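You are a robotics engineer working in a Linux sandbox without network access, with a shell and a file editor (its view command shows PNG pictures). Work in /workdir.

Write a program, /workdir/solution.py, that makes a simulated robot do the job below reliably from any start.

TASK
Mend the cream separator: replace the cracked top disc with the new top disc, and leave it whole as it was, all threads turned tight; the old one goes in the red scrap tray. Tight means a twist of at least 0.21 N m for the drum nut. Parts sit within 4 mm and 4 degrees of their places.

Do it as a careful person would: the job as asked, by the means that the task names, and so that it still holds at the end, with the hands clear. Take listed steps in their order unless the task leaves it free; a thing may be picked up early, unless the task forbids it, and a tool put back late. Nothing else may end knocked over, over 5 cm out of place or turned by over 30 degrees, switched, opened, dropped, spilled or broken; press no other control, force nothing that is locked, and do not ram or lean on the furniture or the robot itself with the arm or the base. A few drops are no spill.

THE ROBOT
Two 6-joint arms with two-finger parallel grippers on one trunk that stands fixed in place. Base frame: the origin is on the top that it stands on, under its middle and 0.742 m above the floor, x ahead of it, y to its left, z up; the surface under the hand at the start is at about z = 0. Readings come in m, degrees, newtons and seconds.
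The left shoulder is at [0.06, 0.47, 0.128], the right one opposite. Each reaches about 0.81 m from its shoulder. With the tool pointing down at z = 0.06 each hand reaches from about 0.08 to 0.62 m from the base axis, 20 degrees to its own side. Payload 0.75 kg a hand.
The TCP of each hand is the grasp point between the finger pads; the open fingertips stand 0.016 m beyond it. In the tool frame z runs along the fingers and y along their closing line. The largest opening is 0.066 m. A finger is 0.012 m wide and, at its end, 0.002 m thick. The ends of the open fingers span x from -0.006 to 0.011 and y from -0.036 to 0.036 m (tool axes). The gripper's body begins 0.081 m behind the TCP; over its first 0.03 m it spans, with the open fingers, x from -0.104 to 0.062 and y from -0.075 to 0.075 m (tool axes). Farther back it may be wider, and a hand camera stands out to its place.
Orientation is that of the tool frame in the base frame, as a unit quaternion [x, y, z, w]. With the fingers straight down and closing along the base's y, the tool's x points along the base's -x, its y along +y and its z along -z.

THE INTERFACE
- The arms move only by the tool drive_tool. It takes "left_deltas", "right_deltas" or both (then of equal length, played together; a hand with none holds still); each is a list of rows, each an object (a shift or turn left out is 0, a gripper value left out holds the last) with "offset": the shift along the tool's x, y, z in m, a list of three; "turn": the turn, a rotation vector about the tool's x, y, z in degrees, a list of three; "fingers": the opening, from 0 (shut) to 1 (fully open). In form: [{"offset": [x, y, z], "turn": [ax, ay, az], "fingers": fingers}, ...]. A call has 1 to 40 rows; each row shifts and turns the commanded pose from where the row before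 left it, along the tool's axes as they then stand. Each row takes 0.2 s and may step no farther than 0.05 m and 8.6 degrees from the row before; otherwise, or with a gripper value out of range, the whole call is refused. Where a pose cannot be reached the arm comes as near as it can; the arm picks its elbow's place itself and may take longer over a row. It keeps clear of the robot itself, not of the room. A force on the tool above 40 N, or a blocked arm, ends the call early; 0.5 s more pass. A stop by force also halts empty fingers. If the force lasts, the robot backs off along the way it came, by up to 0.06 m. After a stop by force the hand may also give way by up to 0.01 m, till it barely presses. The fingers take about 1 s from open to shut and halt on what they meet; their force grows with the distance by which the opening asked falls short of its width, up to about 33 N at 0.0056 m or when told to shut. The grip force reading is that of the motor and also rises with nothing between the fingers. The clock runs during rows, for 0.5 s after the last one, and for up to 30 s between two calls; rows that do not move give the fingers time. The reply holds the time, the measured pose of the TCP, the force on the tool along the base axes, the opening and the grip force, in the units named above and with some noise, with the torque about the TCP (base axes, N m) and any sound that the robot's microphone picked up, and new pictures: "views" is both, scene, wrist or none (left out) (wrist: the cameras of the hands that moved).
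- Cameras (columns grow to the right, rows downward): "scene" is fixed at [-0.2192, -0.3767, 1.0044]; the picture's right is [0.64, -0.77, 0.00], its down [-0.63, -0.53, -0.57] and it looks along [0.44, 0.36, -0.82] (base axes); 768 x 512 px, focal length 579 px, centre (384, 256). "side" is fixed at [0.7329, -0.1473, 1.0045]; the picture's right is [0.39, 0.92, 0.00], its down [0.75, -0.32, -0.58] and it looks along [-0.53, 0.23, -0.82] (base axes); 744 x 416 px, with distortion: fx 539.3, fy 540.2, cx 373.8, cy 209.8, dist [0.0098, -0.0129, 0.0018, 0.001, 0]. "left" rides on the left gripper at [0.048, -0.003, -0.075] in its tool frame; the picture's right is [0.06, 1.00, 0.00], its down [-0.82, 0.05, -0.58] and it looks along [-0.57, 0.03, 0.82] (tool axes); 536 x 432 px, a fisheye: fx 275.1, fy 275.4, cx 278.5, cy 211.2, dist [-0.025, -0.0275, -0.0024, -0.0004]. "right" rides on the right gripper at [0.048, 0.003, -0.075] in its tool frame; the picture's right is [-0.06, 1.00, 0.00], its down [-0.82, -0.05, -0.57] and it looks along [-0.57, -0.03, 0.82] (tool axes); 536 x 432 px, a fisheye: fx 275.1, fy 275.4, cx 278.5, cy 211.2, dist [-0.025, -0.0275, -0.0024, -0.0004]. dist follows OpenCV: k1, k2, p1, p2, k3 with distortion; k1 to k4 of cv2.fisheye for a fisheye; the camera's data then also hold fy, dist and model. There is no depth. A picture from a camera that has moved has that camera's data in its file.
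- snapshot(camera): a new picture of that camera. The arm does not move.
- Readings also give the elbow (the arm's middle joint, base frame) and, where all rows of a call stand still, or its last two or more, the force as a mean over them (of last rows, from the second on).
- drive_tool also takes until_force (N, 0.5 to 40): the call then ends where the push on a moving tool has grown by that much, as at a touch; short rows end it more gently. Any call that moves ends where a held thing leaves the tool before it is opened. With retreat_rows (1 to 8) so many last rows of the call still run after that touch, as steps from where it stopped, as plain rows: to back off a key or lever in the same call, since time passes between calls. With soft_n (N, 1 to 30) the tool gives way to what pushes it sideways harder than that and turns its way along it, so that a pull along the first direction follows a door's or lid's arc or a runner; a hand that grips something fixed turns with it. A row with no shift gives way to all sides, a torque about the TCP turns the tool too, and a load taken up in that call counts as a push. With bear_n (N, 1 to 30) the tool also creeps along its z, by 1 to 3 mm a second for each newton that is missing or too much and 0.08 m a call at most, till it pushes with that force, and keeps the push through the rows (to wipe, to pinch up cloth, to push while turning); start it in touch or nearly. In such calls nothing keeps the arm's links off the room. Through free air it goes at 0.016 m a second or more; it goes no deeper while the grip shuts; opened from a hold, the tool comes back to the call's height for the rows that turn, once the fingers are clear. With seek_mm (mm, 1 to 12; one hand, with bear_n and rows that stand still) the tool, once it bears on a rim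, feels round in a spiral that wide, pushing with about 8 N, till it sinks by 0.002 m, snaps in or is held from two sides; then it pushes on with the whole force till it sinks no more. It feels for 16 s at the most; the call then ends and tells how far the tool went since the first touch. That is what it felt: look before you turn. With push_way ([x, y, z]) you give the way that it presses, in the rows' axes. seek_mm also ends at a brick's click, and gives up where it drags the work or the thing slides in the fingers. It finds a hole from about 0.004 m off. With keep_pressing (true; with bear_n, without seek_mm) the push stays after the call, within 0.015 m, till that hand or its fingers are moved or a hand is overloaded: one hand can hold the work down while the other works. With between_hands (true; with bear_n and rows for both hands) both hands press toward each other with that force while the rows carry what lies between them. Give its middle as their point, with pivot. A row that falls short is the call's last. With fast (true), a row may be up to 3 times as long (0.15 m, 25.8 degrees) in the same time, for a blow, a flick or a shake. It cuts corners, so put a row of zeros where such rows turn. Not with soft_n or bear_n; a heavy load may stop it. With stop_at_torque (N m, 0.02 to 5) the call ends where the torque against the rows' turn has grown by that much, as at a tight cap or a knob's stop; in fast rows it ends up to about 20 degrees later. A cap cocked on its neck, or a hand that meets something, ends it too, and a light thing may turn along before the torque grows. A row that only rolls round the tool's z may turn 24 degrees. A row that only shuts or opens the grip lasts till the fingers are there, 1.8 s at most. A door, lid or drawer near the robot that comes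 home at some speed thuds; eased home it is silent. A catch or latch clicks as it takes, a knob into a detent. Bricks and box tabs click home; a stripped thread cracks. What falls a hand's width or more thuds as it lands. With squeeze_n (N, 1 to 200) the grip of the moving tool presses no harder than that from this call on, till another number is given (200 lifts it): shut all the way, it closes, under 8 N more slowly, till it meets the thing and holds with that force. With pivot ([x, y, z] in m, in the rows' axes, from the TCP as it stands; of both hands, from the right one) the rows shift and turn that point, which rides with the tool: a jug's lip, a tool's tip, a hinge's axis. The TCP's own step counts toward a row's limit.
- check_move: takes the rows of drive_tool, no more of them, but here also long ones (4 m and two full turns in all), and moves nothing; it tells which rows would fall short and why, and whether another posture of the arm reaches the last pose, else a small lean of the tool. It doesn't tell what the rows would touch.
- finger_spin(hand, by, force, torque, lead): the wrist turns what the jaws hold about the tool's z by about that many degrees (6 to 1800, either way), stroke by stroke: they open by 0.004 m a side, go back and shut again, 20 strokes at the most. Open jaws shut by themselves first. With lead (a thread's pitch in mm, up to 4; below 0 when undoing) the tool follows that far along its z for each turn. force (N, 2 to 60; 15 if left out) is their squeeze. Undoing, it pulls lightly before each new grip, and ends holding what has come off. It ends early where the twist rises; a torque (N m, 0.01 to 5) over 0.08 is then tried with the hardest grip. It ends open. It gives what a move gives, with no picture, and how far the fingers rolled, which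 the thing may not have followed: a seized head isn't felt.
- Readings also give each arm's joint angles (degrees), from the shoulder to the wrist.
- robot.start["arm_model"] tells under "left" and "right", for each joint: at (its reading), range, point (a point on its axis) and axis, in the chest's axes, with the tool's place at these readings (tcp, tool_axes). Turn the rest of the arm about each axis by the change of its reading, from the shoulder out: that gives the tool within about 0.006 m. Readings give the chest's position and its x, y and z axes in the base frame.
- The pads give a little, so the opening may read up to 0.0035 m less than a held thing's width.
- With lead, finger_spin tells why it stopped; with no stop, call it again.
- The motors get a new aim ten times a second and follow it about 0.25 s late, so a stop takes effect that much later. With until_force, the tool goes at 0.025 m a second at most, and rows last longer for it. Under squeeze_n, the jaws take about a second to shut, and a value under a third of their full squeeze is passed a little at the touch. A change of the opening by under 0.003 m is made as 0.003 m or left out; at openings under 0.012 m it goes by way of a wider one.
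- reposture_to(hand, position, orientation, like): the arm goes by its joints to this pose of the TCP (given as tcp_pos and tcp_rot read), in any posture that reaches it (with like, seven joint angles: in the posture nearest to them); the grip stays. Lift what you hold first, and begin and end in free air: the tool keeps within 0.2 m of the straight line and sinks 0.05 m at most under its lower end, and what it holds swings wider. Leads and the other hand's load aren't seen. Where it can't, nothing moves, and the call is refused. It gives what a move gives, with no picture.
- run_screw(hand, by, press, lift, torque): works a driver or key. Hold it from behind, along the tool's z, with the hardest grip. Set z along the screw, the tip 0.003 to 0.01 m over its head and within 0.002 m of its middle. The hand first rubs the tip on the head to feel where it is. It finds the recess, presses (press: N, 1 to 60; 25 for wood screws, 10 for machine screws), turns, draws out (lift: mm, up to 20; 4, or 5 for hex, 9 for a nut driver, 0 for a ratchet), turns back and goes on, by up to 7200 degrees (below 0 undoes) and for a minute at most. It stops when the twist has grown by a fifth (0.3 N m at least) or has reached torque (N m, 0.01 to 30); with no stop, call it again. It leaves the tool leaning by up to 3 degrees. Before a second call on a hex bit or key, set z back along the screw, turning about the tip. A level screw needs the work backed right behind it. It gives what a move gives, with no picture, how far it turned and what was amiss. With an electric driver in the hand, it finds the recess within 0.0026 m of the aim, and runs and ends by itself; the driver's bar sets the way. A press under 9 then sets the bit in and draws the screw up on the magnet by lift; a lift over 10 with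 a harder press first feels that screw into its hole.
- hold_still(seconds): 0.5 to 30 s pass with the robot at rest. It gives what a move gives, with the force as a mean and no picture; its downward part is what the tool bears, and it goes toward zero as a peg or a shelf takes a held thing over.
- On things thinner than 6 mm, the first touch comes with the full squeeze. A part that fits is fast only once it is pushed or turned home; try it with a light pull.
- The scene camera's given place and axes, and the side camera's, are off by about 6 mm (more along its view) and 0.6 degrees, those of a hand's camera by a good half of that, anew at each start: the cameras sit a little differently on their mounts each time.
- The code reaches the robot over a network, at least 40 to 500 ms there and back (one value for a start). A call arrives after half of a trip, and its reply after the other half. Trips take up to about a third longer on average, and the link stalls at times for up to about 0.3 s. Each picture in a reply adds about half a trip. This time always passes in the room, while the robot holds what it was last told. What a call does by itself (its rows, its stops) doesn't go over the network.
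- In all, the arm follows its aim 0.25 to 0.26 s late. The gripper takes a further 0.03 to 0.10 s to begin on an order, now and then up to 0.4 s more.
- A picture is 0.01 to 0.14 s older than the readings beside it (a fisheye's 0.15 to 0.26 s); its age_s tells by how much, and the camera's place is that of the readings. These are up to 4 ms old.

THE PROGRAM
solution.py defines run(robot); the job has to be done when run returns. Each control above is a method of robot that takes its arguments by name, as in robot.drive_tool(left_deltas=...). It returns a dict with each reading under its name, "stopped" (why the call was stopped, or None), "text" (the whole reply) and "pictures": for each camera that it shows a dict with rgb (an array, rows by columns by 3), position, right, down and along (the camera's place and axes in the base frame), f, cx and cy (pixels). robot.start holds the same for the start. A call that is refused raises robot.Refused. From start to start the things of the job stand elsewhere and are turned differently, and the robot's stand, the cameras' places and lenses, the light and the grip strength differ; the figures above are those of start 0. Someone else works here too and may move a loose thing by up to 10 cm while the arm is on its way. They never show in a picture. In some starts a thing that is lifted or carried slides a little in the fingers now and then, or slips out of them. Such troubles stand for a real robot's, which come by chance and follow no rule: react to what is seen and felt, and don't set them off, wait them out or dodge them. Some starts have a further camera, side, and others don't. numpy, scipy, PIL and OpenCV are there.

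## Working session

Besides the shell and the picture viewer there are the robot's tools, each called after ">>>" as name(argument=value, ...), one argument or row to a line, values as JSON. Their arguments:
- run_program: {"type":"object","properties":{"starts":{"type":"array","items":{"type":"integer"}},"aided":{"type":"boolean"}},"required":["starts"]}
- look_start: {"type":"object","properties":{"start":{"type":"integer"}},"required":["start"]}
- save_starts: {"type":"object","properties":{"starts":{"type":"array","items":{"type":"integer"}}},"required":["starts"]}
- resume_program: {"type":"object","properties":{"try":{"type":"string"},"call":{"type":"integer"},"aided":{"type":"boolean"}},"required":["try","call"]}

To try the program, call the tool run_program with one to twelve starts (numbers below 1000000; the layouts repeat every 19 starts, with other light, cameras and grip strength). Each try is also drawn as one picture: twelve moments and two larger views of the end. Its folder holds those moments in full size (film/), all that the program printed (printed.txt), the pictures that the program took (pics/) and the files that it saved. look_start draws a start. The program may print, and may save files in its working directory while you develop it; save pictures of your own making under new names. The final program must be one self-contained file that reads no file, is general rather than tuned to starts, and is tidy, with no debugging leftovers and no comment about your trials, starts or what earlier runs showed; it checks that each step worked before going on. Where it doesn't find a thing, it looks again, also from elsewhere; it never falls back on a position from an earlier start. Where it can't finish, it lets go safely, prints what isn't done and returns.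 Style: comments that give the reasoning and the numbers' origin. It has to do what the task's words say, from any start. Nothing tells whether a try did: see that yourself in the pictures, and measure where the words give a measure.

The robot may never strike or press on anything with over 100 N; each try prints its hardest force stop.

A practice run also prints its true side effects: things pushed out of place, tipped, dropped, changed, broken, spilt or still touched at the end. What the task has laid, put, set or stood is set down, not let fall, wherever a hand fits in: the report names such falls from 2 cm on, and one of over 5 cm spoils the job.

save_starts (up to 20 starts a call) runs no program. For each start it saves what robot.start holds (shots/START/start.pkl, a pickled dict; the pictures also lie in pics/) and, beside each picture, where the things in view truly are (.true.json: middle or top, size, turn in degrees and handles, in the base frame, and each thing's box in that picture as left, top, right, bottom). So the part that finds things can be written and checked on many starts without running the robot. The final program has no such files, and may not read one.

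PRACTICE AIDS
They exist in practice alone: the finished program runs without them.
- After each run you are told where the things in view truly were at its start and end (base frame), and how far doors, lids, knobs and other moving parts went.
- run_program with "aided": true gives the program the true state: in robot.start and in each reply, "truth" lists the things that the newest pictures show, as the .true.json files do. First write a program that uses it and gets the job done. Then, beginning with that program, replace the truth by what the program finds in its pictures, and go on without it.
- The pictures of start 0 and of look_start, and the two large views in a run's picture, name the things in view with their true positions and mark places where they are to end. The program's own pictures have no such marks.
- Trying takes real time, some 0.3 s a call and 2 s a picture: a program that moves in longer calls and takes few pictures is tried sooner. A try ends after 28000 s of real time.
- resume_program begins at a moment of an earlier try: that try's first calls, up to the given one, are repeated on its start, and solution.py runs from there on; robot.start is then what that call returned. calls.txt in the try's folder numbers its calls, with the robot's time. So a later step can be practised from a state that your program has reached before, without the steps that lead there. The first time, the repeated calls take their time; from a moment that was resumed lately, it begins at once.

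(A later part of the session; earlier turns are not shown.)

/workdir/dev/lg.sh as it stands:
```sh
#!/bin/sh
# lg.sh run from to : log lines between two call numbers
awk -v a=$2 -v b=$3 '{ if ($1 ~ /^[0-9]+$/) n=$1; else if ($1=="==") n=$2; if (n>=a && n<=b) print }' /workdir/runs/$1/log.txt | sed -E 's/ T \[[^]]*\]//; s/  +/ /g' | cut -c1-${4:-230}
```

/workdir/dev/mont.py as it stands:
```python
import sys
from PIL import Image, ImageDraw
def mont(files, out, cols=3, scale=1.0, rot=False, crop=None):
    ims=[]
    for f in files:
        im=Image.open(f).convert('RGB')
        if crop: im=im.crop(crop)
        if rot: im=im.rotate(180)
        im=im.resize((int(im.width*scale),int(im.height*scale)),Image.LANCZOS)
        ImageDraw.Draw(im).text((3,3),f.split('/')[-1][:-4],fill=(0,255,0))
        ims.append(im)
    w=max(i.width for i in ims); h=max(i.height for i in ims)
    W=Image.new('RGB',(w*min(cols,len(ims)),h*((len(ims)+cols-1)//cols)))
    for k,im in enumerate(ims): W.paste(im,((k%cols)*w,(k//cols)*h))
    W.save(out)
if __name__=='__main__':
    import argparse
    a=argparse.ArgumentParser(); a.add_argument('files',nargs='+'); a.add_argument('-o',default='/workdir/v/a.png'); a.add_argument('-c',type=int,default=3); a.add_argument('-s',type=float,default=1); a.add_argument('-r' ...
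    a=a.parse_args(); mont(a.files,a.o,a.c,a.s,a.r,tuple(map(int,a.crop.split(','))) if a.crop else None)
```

```bash
cd /workdir; grep -n "STOCK" runs/025_start200001/log.txt | cut -c1-200 | head -12; sh dev/lg.sh 025_start200001 296 362 200 | grep -vE "missing|PIPE"; ls runs/025_start200008/ov | sed -n '1,400p' | tail -22 | tr '\n' ' '
```

```text
24:         STOCK ['old disc'] old disc [-0.  0. -0.] [ 0.  0. -0.] | hood [0. 0. 0.] [0. 0. 0.] | nut [-0. -0. -0.] [ 0.  0. -0.] | blue spout [-0.2  0.2 -0. ] [ 0. -0.  0.] | yellow spout [ 0.   0.1
114:         STOCK ['old disc'] old disc [-0.  0. -0.] [ 0. -0. -0.] | hood [ 0. -0.  0.] [0. 0. 0.] | nut [ 0.  0. -0.] [ 0.  0. -0.] | blue spout [-0.5  0.7 -0.2] [-0.1  0.1  0.7] | yellow spout [-0
209:         STOCK ['old disc'] old disc [ 0. -0. -0.] [ 0. -0.  0.] | hood [-0.1  0.1  0.1] [0.1 0.1 0. ] | nut [-0.1  0.   0. ] [0. 0. 0.] | blue spout [-0.  -0.7 -0.3] [0.  0.2 1.1]
306:         STOCK ['old disc'] old disc [ 0. -0. -0.] [ 0. -0.  0.] | hood [-0.2  0.1  0.1] [0.1 0.1 0. ] | nut [-0.1 -0.   0. ] [ 0.   0.1 -0. ]
497:         STOCK ['old disc'] old disc [-0. -0.  0.] [ 0. -0. -0.] | hood [-0.1 -0.1 -0.2] [-0.   0.2  0. ]
608:         STOCK ['old disc'] old disc [-0.6 -0.1 -0. ] [ 0. -0. -0.]
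710:         STOCK ['new disc'] 
804:         STOCK ['hood'] new disc [-0.  -0.7  1.2] [-0.6 -1.6  0.1]
900:         STOCK ['new disc'] new disc [-5.6  1.2  5.4] [-4.1  4.7 -0.2] | hood [-0.3 -0.8 -0.2] [ 0.   0.2 -0.3]
1000:         STOCK ['new disc'] new disc [-7.3  4.4 -1.9] [-3.2  5.8 -1. ]
1026:         STOCK ['new disc'] new disc [-7.3  4.4 -1.9] [-3.2  5.8 -1. ]
1052:         STOCK ['new disc'] new disc [-7.3  4.4 -1.9] [-3.2  5.8 -1. ]
 296 442s l 4 d [21.7 -6.1 71. ] [ 1.2 -0.3 2.6] -> [231.8 39.9 116.4] F [-0.3, 0.1, 1.4] op 46.3 0.0 j 45.6 
 see hand True 19/0.66/n164/z2.5 new disc [228.5 47.1 12.4] tilt 0.1 yaw -5.0 
 == 297 align left new disc 
 298 447s l 23 d [16. 0.5 40.4] [0.4 0.3 2.4] {'until_force': 10} -> [228.6 42.2 73.6] F [-0.2, 0.1, 0.2] op 46.3 0.2 j 45.3 
 see hand True 18/0.63/n204/z2.7 20/0.63/n204/z2.2 20/0.63/n205/z2.2 new disc [228.9 47.5 12.4] tilt 0.1 yaw -5.8 
 miss [ 1.7 2.1 -3.9] 0.7 deg True
 300 451s l 10 d [ 4.6 1.9 15.6] [0.1 0.1 0.9] {'until_force': 10} -> [228.1 44. 58.6] F [0.0, -0.1, 1.0] op 46.3 0.1 j 45.4 
 301 453s l 6 d [0.7 0.7 9.4] [0.3 0.1 0.2] {'until_force': 10} -> [230.3 43.3 48.5] F [-0.1, 0.3, 0.4] op 46.3 0.0 j 44.5 
 lower left -0.9
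 == 301 align left new disc 
 see hand True 21/0.62/n246/z1.7 21/0.62/n246/z1.6 21/0.62/n246/z1.6 new disc [229. 47.6 12.4] tilt 0.2 yaw -5.8 
 miss [-0. 0.9 -0.6] 0.5 deg True
 == 302 shut left new disc
 303 455s l 2 d [0 0 0] [0 0 0] 0.0 -> [230.6 43.8 47.7] F [-1.5, 2.0, 3.9] op 23.2 33.4 j 44.0 
 == 303 take_up left new disc
 == 303 lift left new disc board
 304 457s l 5 d [ -8.6 1.6 -28.8] [-0.2 -0.1 -0.2] -> [230.7 48.3 63.9] F [0.2, -0.3, -1.3] op 23.2 33.5 j 43.4 
 see hand True 24/0.68/n197/z0.8 new disc [228.6 54.2 28.1] tilt 2.5 yaw -5.7 
 == 305 travel left 
 306 460s l 9 d [ -41. 10.6 -146.7] [-0.7 -0.2 -1.5] -> [232.6 48.5 215.6] F [-0.4, -1.3, -2.1] op 23.2 33.0 j 38.4 
 307 461s l 2 d [-2.9 -3.9 3.3] [ 2.1 -1.1 -0.6] -> [233.9 42. 217.8] F [0.6, -2.5, 0.2] op 23.2 33.5 j 38.4 
 == 307 put left new disc 
 == 307 bring left new disc 
 == 307 travel left 
 308 462s l 6 d [-100.8 64.3 36.6] [-1.7 0.4 -6. ] -> [358.8 42.1 219.4] F [-2.6, 3.2, -0.3] op 23.2 33.1 j 29.6 
 see hand True 21/0.62/n198/z0.6 21/0.63/n197/z0.2 new disc [355.6 45.4 183.5] tilt 1.4 yaw 0.4 
 see hand True 18/0.64/n142/z2.0 19/0.64/n142/z1.6 19/0.64/n142/z1.6 base [354.8 43.8 12.4] tilt 0.2 yaw 0.2 
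 held rel aim [ 1.9 0.8 80.1] [-1.6 -0.1 0.4]
 == 309 align left 
 310 465s l 2 d [ 0.6 -2.6 -0.4] [-1.3 0.8 0.6] -> [357.7 40. 219.4] F [-1.5, 3.7, -1.4] op 23.2 33.2 j 29.6 
 see hand True 18/0.57/n198/z0.5 18/0.56/n197/z0.1 new disc [354.3 43.9 182.3] tilt 0.2 yaw 0.1 
 see hand True 16/0.57/n141/z1.0 16/0.57/n141/z0.9 16/0.57/n141/z0.9 base [354.5 43.7 12.4] tilt 0.2 yaw 0.2 
 held rel aim [ 0.5 -0.2 79.5] [-0.2 0.2 0.1]
 miss [-0.5 0.2 0.7] 0.3 deg True
 312 470s l 18 d [ 9.3 -1.4 31. ] [-0.2 -0.1 0.6] {'until_force': 10} -> [358. 38.5 188.7] F [0.5, -0.4, 0.4] op 23.2 33.1 j 30.3 
 313 471s l 4 d [2.4 0.6 4.7] [-0. -0.4 0.2] {'until_force': 10} -> [358.1 39. 178.1] F [1.8, -2.0, 0.2] op 23.2 33.4 j 30.4 
 lower left -0.1
 == 313 align left 
 see hand True 18/0.57/n197/z0.4 18/0.57/n196/z0.1 new disc [354.6 42.8 141.1] tilt 0.3 yaw 0.0 
 see hand True 20/0.63/n158/z0.8 20/0.63/n158/z0.6 20/0.63/n158/z0.5 base [354.6 44.1 12.4] tilt 0.2 yaw 0.2 
 held rel aim [ 0.6 -1.7 38.8] [0.3 0.3 0.1]
 miss [-0.6 1.7 1.2] 0.4 deg False
 315 473s l 2 d [ 1.1 1. -0. ] [-0.3 0.3 0. ] -> [357.8 39.9 176.9] F [1.6, -2.9, 0.0] op 23.2 32.5 j 30.6 
 see hand True 16/0.54/n196/z0.6 17/0.54/n199/z0.2 new disc [355.1 43.9 139.4] tilt 0.8 yaw 0.1 
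 see hand True 18/0.60/n158/z0.6 19/0.60/n158/z0.3 19/0.60/n158/z0.3 base [354.8 44.3 12.4] tilt 0.2 yaw 0.2 
 held rel aim [ 0.7 -0.7 36.9] [0.8 0.6 0.1]
 miss [-0.7 0.7 3.1] 1.0 deg True
 317 478s l 16 d [ 9.6 -0.9 27.3] [ 0.6 -0.9 0.3] {'until_force': 10} -> [356.2 40.4 146.5] F [2.9, -2.4, -0.5] op 23.2 32.3 j 31.0 
 318 480s l 5 d [1.4 0.3 7. ] [ 0.4 -0.7 -0.2] {'until_force': 10} -> [356.3 40.4 138.7] F [1.5, -3.8, 2.1] op 23.2 32.8 j 31.2 
 lower left -0.7
 == 318 let_go left new disc 
 319 481s l 2 d [0 0 0] [0 0 0] 0.6969696969696969 -> [356.1 40.8 138.4] F [1.8, -3.2, 0.1] op 46.3 0.0 j 31.8 
 == 319 travel left 
 320 482s l 4 d [-16.3 2.2 -52.8] [-0.2 -0. -0.6] -> [355.8 41.3 188.5] F [-0.1, -0.5, -0.9] op 46.3 0.0 j 30.8 
 321 484s l 2 d [-1.3 0. -0.8] [ 0.4 -0.5 0.1] -> [356.5 39.7 190.9] F [2.1, -2.9, 0.0] op 46.3 0.0 j 30.5 
 see hand True 25/0.52/n276/z1.1 25/0.52/n278/z1.1 25/0.52/n278/z1.1 base [354.7 44.2 12.4] tilt 0.3 yaw 0.2 
 new disc [353.8 43.6 102.4] tilt 0.2 yaw 0.1
 see hand True 10/0.52/n71/z0.7 18/0.60/n154/z0.6 new disc [354.3 43.6 103.6] tilt 2.0 yaw 0.1 rel [-0. -0.7 1.2] [-0.6 -1.6 0.1] 
 == 322 take_stock
 == 322 go_home left
 == 322 travel left 
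 323 488s l 15 d [ 214.5 332.4 -128.9] [ -3.1 18.1 -21.7] -> [285.1 441.9 296.2] F [0.5, 0.1, -2.2] op 46.3 0.0 j 0.6 
 == 323 go_home right
 STOCK ['hood'] new disc [-0. -0.7 1.2] [-0.6 -1.6 0.1]
 == 325 advance hood nut blue spout yellow spout bowl
 == 325 transfer hood 
 == 325 fetch hood 
 == 325 pick left hood 
 == 325 reach left hood 
 326 491s l 2 d [0 0 0] [0 0 0] 0.8484848484848485 -> [285.2 441.9 296.7] F [-0.6, 0.7, -1.1] op 56.3 0.0 j 0.6 
 == 326 travel left 
 327 495s l 14 d [-263.4 -59.7 134. ] [ 5. -11.4 66.2] -> [462.5 206.4 190.6] F [-2.6, 1.5, -1.3] op 56.3 0.1 j -43.4 
 see hand True 24/0.76/n158/z2.3 hood [460.1 204.8 12.6] tilt 0.3 yaw 0.2 
 329 496s l 4 d [10. -5.5 73. ] [ 0.7 -0.9 0.8] -> [464.3 200.1 119.5] F [0.7, 0.1, 0.6] op 56.3 0.1 j -45.7 
 see hand True 26/0.71/n212/z1.1 hood [460.1 205.2 12.7] tilt 0.4 yaw 0.2 
 == 330 align left hood 
 331 502s l 21 d [11.4 -4.8 37.8] [0.7 0.1 0.3] {'until_force': 10} -> [459.3 200.3 79.5] F [-0.3, -0.4, 1.4] op 56.3 0.0 j -48.2 
 see hand True 29/0.75/n265/z2.1 hood [460.3 205.4 12.9] tilt 0.3 yaw 0.2 
 miss [ 1.5 2.8 -1.2] 0.8 deg False
 333 503s l 2 d [ 2. 2.1 -0. ] [-0.6 0.6 0. ] -> [461.1 202.7 78.6] F [0.9, -0.1, 0.9] op 56.3 0.1 j -47.7 
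 see hand True 30/0.75/n265/z0.6 hood [460.4 205.5 12.9] tilt 0.3 yaw 0.2 
 miss [-0.5 0.4 0.1] 0.5 deg True
 335 506s l 9 d [ 3.3 -0.9 13.8] [ 0.4 0.1 -0.3] {'until_force': 10} -> [460.5 203.1 65.5] F [0.5, 0.1, 1.2] op 56.3 0.1 j -48.0 
 336 507s l 6 d [ 1.2 -0.3 9.8] [ 0.5 0. -0.2] {'until_force': 10} -> [460.5 202.7 55.6] F [-0.4, -0.4, 1.0] op 56.3 0.1 j -48.2 
 lower left 0.0
 == 336 align left hood 
 see hand True 31/0.74/n314/z0.7 hood [460.4 205.5 12.9] tilt 0.3 yaw 0.2 
 miss [ 0. 0.5 -0.2] 0.2 deg True
 == 337 shut left hood
 338 509s l 2 d [0 0 0] [0 0 0] 0.0 -> [460.4 202.7 54.1] F [-1.9, 1.4, 3.2] op 36.5 32.9 j -48.3 
 == 338 take_up left hood
 == 338 lift left hood board
 339 511s l 5 d [ -5.9 1.4 -29.4] [-0.1 0.1 -0.2] -> [457.2 204.4 67.3] F [-0.6, -0.4, -2.9] op 36.5 32.6 j -47.5 
 see hand True 31/0.76/n266/z0.9 hood [455.4 207.2 26.9] tilt 1.6 yaw -0.0 
 == 340 travel left 
 341 513s l 9 d [ -27.3 2.2 -151.1] [-0.5 0.1 -1.6] -> [459.5 205. 222.1] F [0.9, 0.1, -1.7] op 36.5 32.9 j -42.1 
 342 514s l 2 d [-2.5 3.4 6.6] [-0.9 -1. 0.2] -> [464.4 202. 218.7] F [3.8, -2.5, -0.4] op 36.5 32.9 j -42.2 
 == 342 put left hood 
 == 342 bring left hood 
 == 342 travel left 
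 343 516s l 8 d [-121.6 -150.1 22.3] [-0.8 -1.1 0.4] -> [354.2 41.5 224.9] F [-2.5, 3.4, -2.9] op 36.5 31.9 j -18.4 
 see hand True 24/0.65/n265/z1.0 25/0.65/n266/z0.2 hood [352.9 44.5 184.2] tilt 1.2 yaw -0.0 
 see hand True 12/0.52/n114/z0.6 12/0.52/n114/z0.5 12/0.52/n114/z0.4 base [355. 44.1 12.5] tilt 0.3 yaw 0.2 
 held rel aim [-1.9 -0.4 82.2] [-0.7 -0.8 -0.2]
 == 344 align left 
 345 518s l 2 d [-0.8 2.3 0.4] [ 0.4 0.9 -0.4] -> [356.1 41.2 225.3] F [-2.2, 3.3, -2.3] op 36.5 31.9 j -18.3 
 see hand True 24/0.64/n267/z0.4 24/0.64/n267/z0.1 hood [353.7 44.4 185. ] tilt 0.7 yaw -0.0 
 see hand True 11/0.50/n127/z3.3 13/0.48/n128/z1.2 13/0.48/n128/z1.1 base [354.4 43.3 12.5] tilt 0.3 yaw 0.1 
 held rel aim [ 0.5 0.9 81.9] [-0.2 -0.4 -0.1]
 miss [-0.5 -0.9 0.3] 0.5 deg True
 347 526s l 28 d [10.1 -3.1 50.9] [0.4 0.4 0.4] {'until_force': 10} -> [358. 41. 172.7] F [0.8, -1.1, 0.4] op 36.5 32.7 j -18.9 
 348 528s l 6 d [ 1.3 -2.9 7.5] [ 0.5 -0.3 0.2] {'until_force': 10} -> [356.7 40.3 163.6] F [-0.1, -0.6, -1.1] op 36.5 32.5 j -18.9 
 lower left -1.4
 == 348 align left 
 349 528s l 2 d [-0.1 -0.9 -0. ] [ 0.3 -0. -0. ] -> [356.2 39.6 163.1] F [0.8, -1.9, 0.3] op 36.5 32.8 j -19.4 
 see hand True 27/0.69/n266/z0.2 hood [354.9 42.6 122.6] tilt 0.1 yaw -0.1 
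 see hand True 18/0.52/n170/z1.7 22/0.57/n155/z1.5 22/0.56/n156/z1.5 base [355.3 44.3 12.5] tilt 0.3 yaw 0.1 
 held rel aim [ 0.1 -1.9 20.2] [ 0.1 0.1 -0.1]
 miss [-0.1 1.9 2.8] 0.2 deg False
 351 531s l 2 d [ 1.5 0.4 -0. ] [-0.1 0.4 0. ] -> [355.4 40.5 162.6] F [1.2, -0.7, 0.3] op 36.5 32.5 j -19.4 
 352 532s l 2 d [ 0. 1.2 -0. ] [-0.3 0. 0. ] -> [355.7 40.8 162. ] F [1.0, -1.1, 0.1] op 36.5 32.9 j -19.5 
 353 533s l 2 d [-0.2 0.8 -0. ] [-0.2 -0.1 0. ] -> [356.1 41.1 162. ] F [-0.5, 0.3, -0.4] op 36.5 31.9 j -19.5 
 see hand True 26/0.68/n266/z0.1 hood [354.4 44.1 121.4] tilt 0.3 yaw -0.1 
 see hand True 20/0.56/n153/z2.0 20/0.56/n151/z1.8 20/0.55/n153/z1.9 base [355.3 44.1 12.5] tilt 0.3 yaw 0.1 
 held rel aim [-0.3 -0.2 18.3] [ 0.2 0.3 -0.1]
 miss [0.3 0.2 4.7] 0.4 deg True
 355 536s l 7 d [ 2.4 -0.3 10. ] [-0.2 -0.3 0.1] {'until_force': 10} -> [357.6 41.8 154.3] F [0.3, -1.4, 0.1] op 36.5 32.3 j -19.5 
 356 537s l 4 d [ 0.6 -1.7 5.4] [ 0.5 -0.3 -0.1] {'until_force': 10} -> [357. 41.2 147.1] F [2.0, -1.7, 0.2] op 36.5 33.1 j -19.5 
 357 538s l 3 d [ 0.7 -0.9 3.6] [0.4 0.1 0.1] {'until_force': 10} -> [356.3 41. 145.5] F [-0.6, 0.1, -0.5] op 36.5 32.5 j -19.5 
 358 540s l 3 d [ 0.4 -0.1 2.1] [0.2 0.1 0.3] {'until_force': 10} -> [355.2 40.9 145.1] F [-0.1, 2.0, 0.5] op 36.5 32.9 j -19.9 
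 359 541s l 3 d [0.1 1. 1.8] [ 0.1 0.2 -0. ] {'until_force': 10} -> [355.8 40.7 144. ] F [-0.5, 0.7, 0.0] op 36.5 32.2 j -20.0 
 lower left 0.7
 == 359 let_go left hood 
 360 542s l 2 d [0 0 0] [0 0 0] 0.8484848484848485 -> [355.3 40. 143.8] F [-0.2, -0.4, 0.8] op 55.4 0.0 j -20.1 
 == 360 travel left 
 361 543s l 4 d [-10.5 2.4 -46.4] [-0.1 0. -0.5] -> [355.5 40.3 186.2] F [-1.5, 2.9, -0.9] op 55.4 0.0 j -19.6 
 362 544s l 2 d [-0.8 0.3 -0.9] [-0.2 -0.8 -0.1] -> [357.4 38.4 186.6] F [1.5, -3.2, 1.8] op 55.4 0.0 j -19.2 
 see hand True 40/0.62/n351/z1.5 39/0.62/n345/z1.5 40/0.62/n349/z1.5 base [355.4 43.4 12.5] tilt 0.3 yaw 0.1 
 hood [354.7 42.6 102.3] tilt 0.1 yaw -0.3
 see hand True 24/0.67/n196/z0.6 hood [354.8 42.6 102.3] tilt 0.0 yaw -0.3 rel [-0.3 -0.8 -0.2] [ 0. 0.2 -0.3] 
0595_side.jpg 0598_right.jpg 0600_right.jpg 0602_right.jpg 0605_right.jpg 0608_right.jpg 0612_right.jpg 0615_scene.jpg 0615_side.jpg 0617_right.jpg 0621_scene.jpg 0621_side.jpg 0623_right.jpg 0626_scene.jpg 0626_side.jpg 0628_right.jpg 0631_scene.jpg 0631_side.jpg 0633_right.jpg 0637_scene.jpg 0637_side.jpg 0639_right.jpg 
```

```bash
cd /workdir; O=runs/025_start200001/ov; python dev/mont.py $O/0314_left.jpg $O/0322_left.jpg $O/0344_left.jpg $O/0363_left.jpg $O/0404_left.jpg runs/025_start200008/ov/0612_right.jpg -c 3 -s 0.8
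```

```text
(no output)
```

View /workdir/v/a.png

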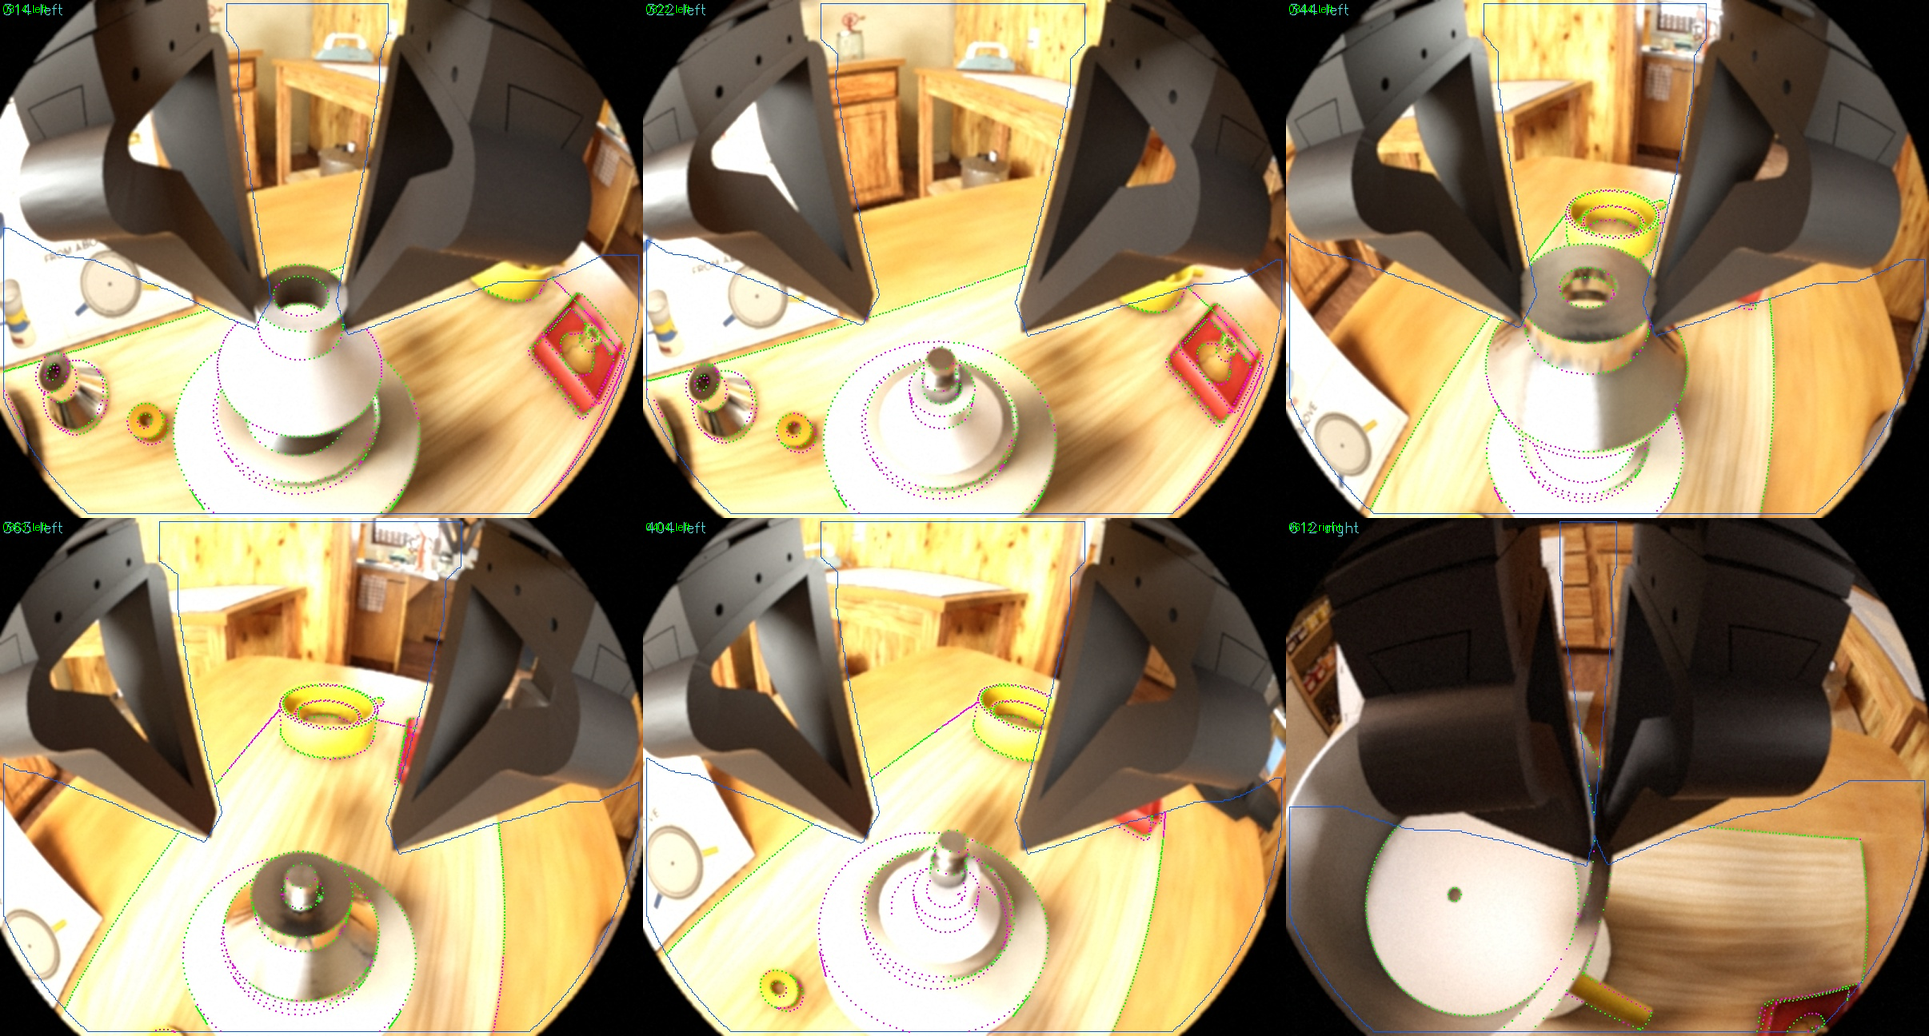

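```bash
cd /workdir; for s in 200003 200006 200011 200004 200007; do echo $s; grep STOCK runs/025_start$s/log.txt | tail -3 | sed -E 's/.*(blue spout \[.*)/\1/' | cut -c1-250; grep -E "see hand.* base \[" runs/025_start$s/log.txt | sed -E 's/.*(base \[[^]]*\]).*/\1/' | awk 'NR%12==1' | tr '\n' ' '; echo; done; echo; for r in runs/025_*; do echo -n "$r: "; awk '/== [0-9]+ put [a-z]+ bowl $/{f=1} f&&/see hand.* base \[/{print $4} /let_go/{f=0}' $r/log.txt | tr '\n' ' '; echo; done; grep -n -i "force\|stop" runs/025_start200012/log.txt | grep -v until_force | grep -v stop_at | head
```

```text
200003
blue spout [ 0.7  0.3 -0.2] [-0.1  0.1 -0. ]
blue spout [ 0.2  0.4 -0.3] [ 0.   0.2 -0.2] | yellow spout [0.4 0.8 0. ] [-0.  -0.1 -0. ]
blue spout [-0.3 -0.3 -0.3] [-0.   0.2  0.5] | yellow spout [-0.6  0.6 -0.1] [ 0.  -0.  -0.7] | bowl [-0.1  1.5  0.1] [-0.1 -0.1  0.4]
base [356.4  46.7  12.1] base [352.9  46.6  12.1] base [354.8  49.   12.1] base [354.9  50.   12.1] base [354.5  49.8  12. ] base [354.5  49.9  12. ] base [354.4  50.7  12. ] base [354.   50.4  12. ] base [354.4  51.   12. ] 
200006
blue spout [-0.7  0.   0.1] [ 0.   0.2 -0.1]
blue spout [-0.9 -0.  -0.1] [ 0.2  0.2 -0.1] | yellow spout [ 0.3 -0.2 -0.1] [-0.1 -0.  -0. ]
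blue spout [-0.7  0.1 -0.1] [0.2 0.1 0.1] | yellow spout [-0.1 -1.  -0.2] [-0.4  0.1  0. ] | bowl [-1.  1.  0.] [ 0.   0.1 -0. ]
base [363.3  46.1  12.1] base [358.9  46.2  12. ] base [359.5  45.7  12. ] base [359.3  46.1  12. ] base [359.3  46.4  12. ] base [357.9  45.3  12.1] base [357.9  45.1  12.1] base [358.   47.2  12.1] base [357.9  47.7  12.1] base [356.9  47.2  12.1] 
200011
blue spout [ 0.1  0.  -0.1] [ 0.   0.1 -0. ]
blue spout [-0.2  0.2 -0.2] [0.2 0.1 0. ] | yellow spout [-0.   0.  -0.1] [-0.1  0.  -1.3]
blue spout [ 0.   0.5 -0.2] [ 0.1  0.1 -0.1] | yellow spout [-0.1 -0.4 -0. ] [-0.2  0.1 -0. ] | bowl [-0.7  0.9  0.1] [-0.1  0.   0.1]
base [359.7  44.1  12. ] base [352.7  43.9  12. ] base [352.1  44.9  12. ] base [352.2  45.4  12. ] base [351.6  45.2  12. ] base [352.2  45.5  12.1] base [352.4  45.6  12.1] base [351.8  46.3  12.2] base [351.5  46.8  12.2] 
200004
blue spout [ 0.2 -0.8 -0.3] [ 0.   0.1 -0.1]
blue spout [ 0.2 -1.1 -0.4] [-0.   0.1  0.6] | yellow spout [-1.   0.3 -0.1] [ 0.1 -0.   0.1]
blue spout [ 0.4 -0.6 -0.4] [0.1 0.2 0.6] | yellow spout [-0.9  0.1 -0.1] [-0.   0.  -0.1] | bowl [-1.1 -0.7 -0.1] [ -0.2  -0.  -15. ]
base [352.9 -55.5  12.1] base [350.1 -57.6  12.2] base [350.1 -57.2  12.2] base [350.7 -57.1  12.2] base [350.8 -56.9  12.3] base [351.  -57.   12.3] base [350.2 -56.7  12.3] base [349.7 -57.4  12.3] base [348.8 -57.5  12.4] 
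200007
blue spout [-0.3  0.1 -0.3] [ 0.   0.2 -0.1]
blue spout [-0.6  0.4 -0.3] [ 0.3  0.2 -0.1] | yellow spout [-0.6  0.3 -0.1] [-0.2 -0.1 -1.6]
blue spout [ 0.2  0.5 -0.3] [ 0.3  0.3 -0.2] | yellow spout [-1.  -0.3 -0.1] [-0.3 -0.  -0.3] | bowl [ 1.  -1.3  0.1] [-0.   0.1  0. ]
base [358.6  43.5  12. ] base [358.2  42.8  12.1] base [359.4  42.9  12. ] base [360.1  43.5  12. ] base [359.1  43.   12.1] base [359.8  43.1  12.1] base [360.2  43.6  12.1] base [359.6  43.2  12.1] base [358.9  45.   12.2] 

runs/025_start200001: 
runs/025_start200002: 
runs/025_start200003: 
runs/025_start200004: 
runs/025_start200005: 
runs/025_start200006: 
runs/025_start200007: 
runs/025_start200008: 
runs/025_start200009: 
runs/025_start200010: 
runs/025_start200011: 
runs/025_start200012: 
1066:    412 627s r 2 d [0 0 0] [0 0 0]  0.6969696969696969 -> [359.8 -54.  169.8] F [0.9, 3.1, 1.7] T [-0.04, 0.05, -0.01] op 46.2 0.1 j 151.4  ['stops so far: 1, the hardest at 40 N']
1067:    413 631s r 16 d [0. 0. 0.] [   0.     0.  -301.4]   -> [361.8 -54.8 170.5] F [2.3, 2.5, 1.2] T [-0.06, 0.04, 0.04] op 46.2 0.0 j -149.9  ['stops so far: 1, the hardest at 40 N']
1069:    414 632s r 2 d [-3.7  0.6  0.5] [0.2 4.3 1.1]   -> [358.8 -56.4 161.6] F [2.5, 4.7, 1.0] T [-0.09, 0.09, 0.03] op 46.2 0.0 j -148.6  ['stops so far: 1, the hardest at 40 N']
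1070:    415 633s r 2 d [-0.4  1.  -9.7] [0.4 1.  0.5]   -> [358.8 -57.6 172.4] F [3.2, 4.5, 1.4] T [-0.07, 0.04, 0.0] op 46.2 0.1 j -148.1  ['stops so far: 1, the hardest at 40 N']
1074:    417 635s r 2 d [ 0.2 -2.1 -0. ] [ 0.6  0.1 -0. ]   -> [358.1 -57.2 172.8] F [1.0, 0.2, -0.9] T [0.01, -0.03, -0.02] op 46.2 0.0 j -147.9  ['stops so far: 1, the hardest at 40 N']
1078:    419 636s r 2 d [ 0.7 -1.4 -0. ] [ 0.4  0.2 -0. ]   -> [358.5 -56.2 173.1] F [1.0, 0.2, 0.1] T [-0.05, 0.0, -0.03] op 46.2 0.0 j -147.8  ['stops so far: 1, the hardest at 40 N']
1083:    421 638s r 2 d [0 0 0] [0 0 0]  0.0 -> [358.2 -56.  173.4] F [-1.0, -1.9, -0.4] T [0.01, -0.05, -0.01] op 28.5 32.8 j -147.8  ['stops so far: 1, the hardest at 40 N']
1091:    424 645s r 2 d [0 0 0] [0 0 0]  0.6969696969696969 -> [358.3 -54.4 172.2] F [1.3, 1.5, 0.1] T [-0.02, 0.03, -0.01] op 46.2 0.0 j 152.1  ['stops so far: 1, the hardest at 40 N']
1092:    425 649s r 16 d [0. 0. 0.] [   0.     0.  -302.1]   -> [358.3 -54.5 174.5] F [1.0, 0.2, -0.5] T [-0.05, 0.03, 0.02] op 46.2 0.0 j -149.2  ['stops so far: 1, the hardest at 40 N']
1101:    430 655s r 2 d [0 0 0] [0 0 0]  0.0 -> [357.9 -56.  171.4] F [-3.5, -3.9, -0.5] T [0.02, -0.04, 0.05] op 28.9 33.3 j -147.7  ['stops so far: 1, the hardest at 40 N']
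```

```bash
cd /workdir; sh dev/lg.sh 025_start200012 394 415 230 | grep -vE "missing|PIPE"; for r in runs/025_*; do echo -n "$r: "; awk '/== [0-9]+ put [a-z]+ bowl *$/{f=1} f&&/see hand.* base \[/{print $4} /let_go/{f=0}' $r/log.txt | tr '\n' ' '; echo; done
```

```text
 394 603s r 4 d [-2.1 -0.3 3.9] [0.1 0.4 0.1] {'until_force': 10} -> [360.6 -55.9 173.9] F [3.1, 4.2, 0.6] op 27.0 32.8 j -148.4 
 lower left -6.7
 == 394 align right 
 395 604s r 2 d [-1.3 1. -7.6] [0.4 0.8 0.1] -> [360.3 -57.4 180.4] F [3.0, 5.4, 0.5] op 27.0 33.3 j -147.9 
 396 605s r 2 d [-0.4 -0.7 -0. ] [ 0.2 -0.1 -0. ] -> [360.2 -57.3 180.5] F [3.0, 3.1, 0.1] op 27.0 33.1 j -147.8 
 see hand True 10/0.82/n91/z5.3 nut [359.5 -55.7 162.3] tilt 3.4 yaw 84.0 
 see hand True 36/0.69/n272/z4.0 base [360. -54.6 12.2] tilt 0.3 yaw -0.1 
 held rel aim [-1.2 -1.9 18.3] [-1.3 -3.8 83.8]
 miss [1.2 1.9 0.6] 3.7 deg False
 398 606s r 2 d [ 2.9 -1.7 0.1] [-0. -3.8 -0.3] -> [358.6 -54. 191.2] F [-2.6, -3.9, -3.0] op 27.0 33.2 j -148.6 
 399 608s r 6 d [3. 2.3 7.7] [-1.1 -1. 0.4] {'until_force': 10} -> [361.3 -55.4 186.9] F [0.3, -0.4, 0.3] op 27.0 33.0 j -148.8 
 400 610s r 3 d [0.9 0.1 3.3] [-0.5 -0.2 0.1] {'until_force': 10} -> [363.1 -56.2 181. ] F [-2.6, -3.8, -2.9] op 27.0 32.7 j -148.6 
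 401 611s r 2 d [-0.6 -1.1 -0. ] [ 0.3 -0.2 -0. ] -> [363. -56.2 180.5] F [-3.0, -4.2, -2.1] op 27.0 32.9 j -148.6 
 402 612s r 2 d [-0.5 -1.1 -0. ] [ 0.3 -0.1 -0. ] -> [361.7 -55.2 180.8] F [-0.9, -1.1, -0.9] op 27.0 33.2 j -148.6 
 see hand True 25/0.86/n91/z1.4 nut [359.3 -54.2 162.7] tilt 0.7 yaw 84.3 
 see hand True 47/0.73/n282/z1.9 base [360.1 -54.5 12.2] tilt 0.3 yaw -0.1 
 held rel aim [-0.6 -0.4 18.5] [-0.3 -0.8 84.3]
 miss [0.6 0.4 0.5] 0.8 deg True
 404 614s r 4 d [ 1.4 -0.5 4.9] [-0. -0.8 -0.1] {'until_force': 10} -> [361.8 -54. 177. ] F [-2.5, -3.7, -2.3] op 27.0 33.2 j -148.6 
 405 615s r 5 d [0.7 1. 6.5] [-0.1 -0.3 -0.1] {'until_force': 10} -> [362.3 -53.1 173.6] F [-1.5, -0.1, -1.4] op 27.0 32.9 j -148.6 stopped in row 5 (right hand): the force on the tool changed by as much as was asked; the commande
 406 616s r 3 d [-0.4 1.8 3.3] [-0.1 0.1 -0. ] {'until_force': 10} -> [362.3 -53.2 173.5] F [2.0, 3.6, 8.0] op 27.0 32.7 j -148.6 
 407 618s r 3 d [-0.4 1.7 3.1] [-0.1 0.1 -0. ] {'until_force': 10} -> [362.1 -53.5 173.5] F [4.2, 6.5, 9.7] op 27.0 33.1 j -148.6 
 408 619s r 3 d [-0.2 1.6 3.1] [-0.6 -0.9 0.1] {'until_force': 10} -> [362.2 -54.5 171.4] F [3.0, 3.4, 3.2] op 26.6 33.0 j -148.9 stopped in row 3 (right hand): the force on the tool passed its limit at 40 N (the readings are from
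 lower left 0.9
 see hand True 18/0.89/n87/z4.1 nut [358.9 -53.9 154.3] tilt 0.9 yaw 84.6 
 see hand True 51/0.77/n276/z1.3 base [360. -54.5 12.2] tilt 0.3 yaw -0.1 
 held rel aim [-0.7 -0.2 9.8] [-0.1 -0.9 84.6]
 == 409 leave_on_thread right
 == 409 stroke right 
 410 625s r 26 d [0. 0. 1.5] [ 0. 0. 300.] {'stop_at_torque': 0.25} -> [359.3 -53.3 169.8] F [0.8, 1.3, -1.5] op 27.4 33.0 j 150.7 ['stops so far: 1, the hardest at 40 N']
 see hand True 72/0.77/n367/z2.8 base [360. -54.3 12.2] tilt 0.3 yaw -0.1 
 nut [359. -53.6 153. ] tilt 0.3 yaw 0.0
 NUT 8.8 True 0.02
 == 411 grip_nut right 
 412 627s r 2 d [0 0 0] [0 0 0] 0.6969696969696969 -> [359.8 -54. 169.8] F [0.9, 3.1, 1.7] op 46.2 0.1 j 151.4 ['stops so far: 1, the hardest at 40 N']
 413 631s r 16 d [0. 0. 0.] [ 0. 0. -301.4] -> [361.8 -54.8 170.5] F [2.3, 2.5, 1.2] op 46.2 0.0 j -149.9 ['stops so far: 1, the hardest at 40 N']
 == 413 align right nut 
 414 632s r 2 d [-3.7 0.6 0.5] [0.2 4.3 1.1] -> [358.8 -56.4 161.6] F [2.5, 4.7, 1.0] op 46.2 0.0 j -148.6 ['stops so far: 1, the hardest at 40 N']
 415 633s r 2 d [-0.4 1. -9.7] [0.4 1. 0.5] -> [358.8 -57.6 172.4] F [3.2, 4.5, 1.4] op 46.2 0.1 j -148.1 ['stops so far: 1, the hardest at 40 N']
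 see hand True 84/0.80/n437/z1.7 base [359.8 -54. 12.2] tilt 0.3 yaw -0.1 
 nut [359.1 -53.4 152.8] tilt 0.3 yaw 0.0
 miss [-0.6 2.1 -1.4] 0.5 deg False
runs/025_start200001: 
runs/025_start200002: 
runs/025_start200003: 27/0.71/n82/z0.9 28/0.72/n84/z0.5 20/0.72/n52/z0.7 20/0.88/n42/z2.3 23/0.89/n44/z0.9 
runs/025_start200004: 35/0.83/n92/z0.9 37/0.83/n94/z0.8 36/0.87/n80/z0.6 32/0.87/n68/z1.1 
runs/025_start200005: 31/0.86/n68/z1.2 29/0.82/n70/z1.2 29/0.85/n66/z0.9 34/0.87/n78/z0.9 28/0.92/n53/z0.6 
runs/025_start200006: 23/0.75/n66/z1.3 20/0.81/n51/z1.4 12/0.79/n30/z1.3 13/0.80/n30/z0.9 14/0.81/n33/z1.1 14/0.83/n32/z0.9 14/0.87/n28/z1.0 
runs/025_start200007: 26/0.80/n67/z1.3 20/0.79/n46/z0.9 20/0.84/n44/z1.5 18/0.89/n36/z1.7 23/0.90/n43/z0.8 22/0.90/n40/z0.3 
runs/025_start200008: 
runs/025_start200009: 26/0.81/n61/z0.7 26/0.81/n60/z0.7 26/0.81/n62/z0.7 24/0.86/n48/z0.6 
runs/025_start200010: 16/0.81/n41/z1.5 18/0.81/n44/z0.9 15/0.81/n35/z1.2 15/0.86/n34/z1.2 24/0.91/n46/z1.7 
runs/025_start200011: 37/0.83/n98/z1.2 40/0.86/n105/z1.7 30/0.85/n67/z0.9 30/0.90/n60/z1.1 
runs/025_start200012: 30/0.81/n82/z1.3 35/0.84/n91/z0.7 39/0.86/n106/z1.2 30/0.89/n68/z1.0 31/0.89/n70/z0.7 38/0.87/n96/z1.2 31/0.89/n67/z0.5 33/0.91/n68/z0.4 30/0.86/n72/z1.8 
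```

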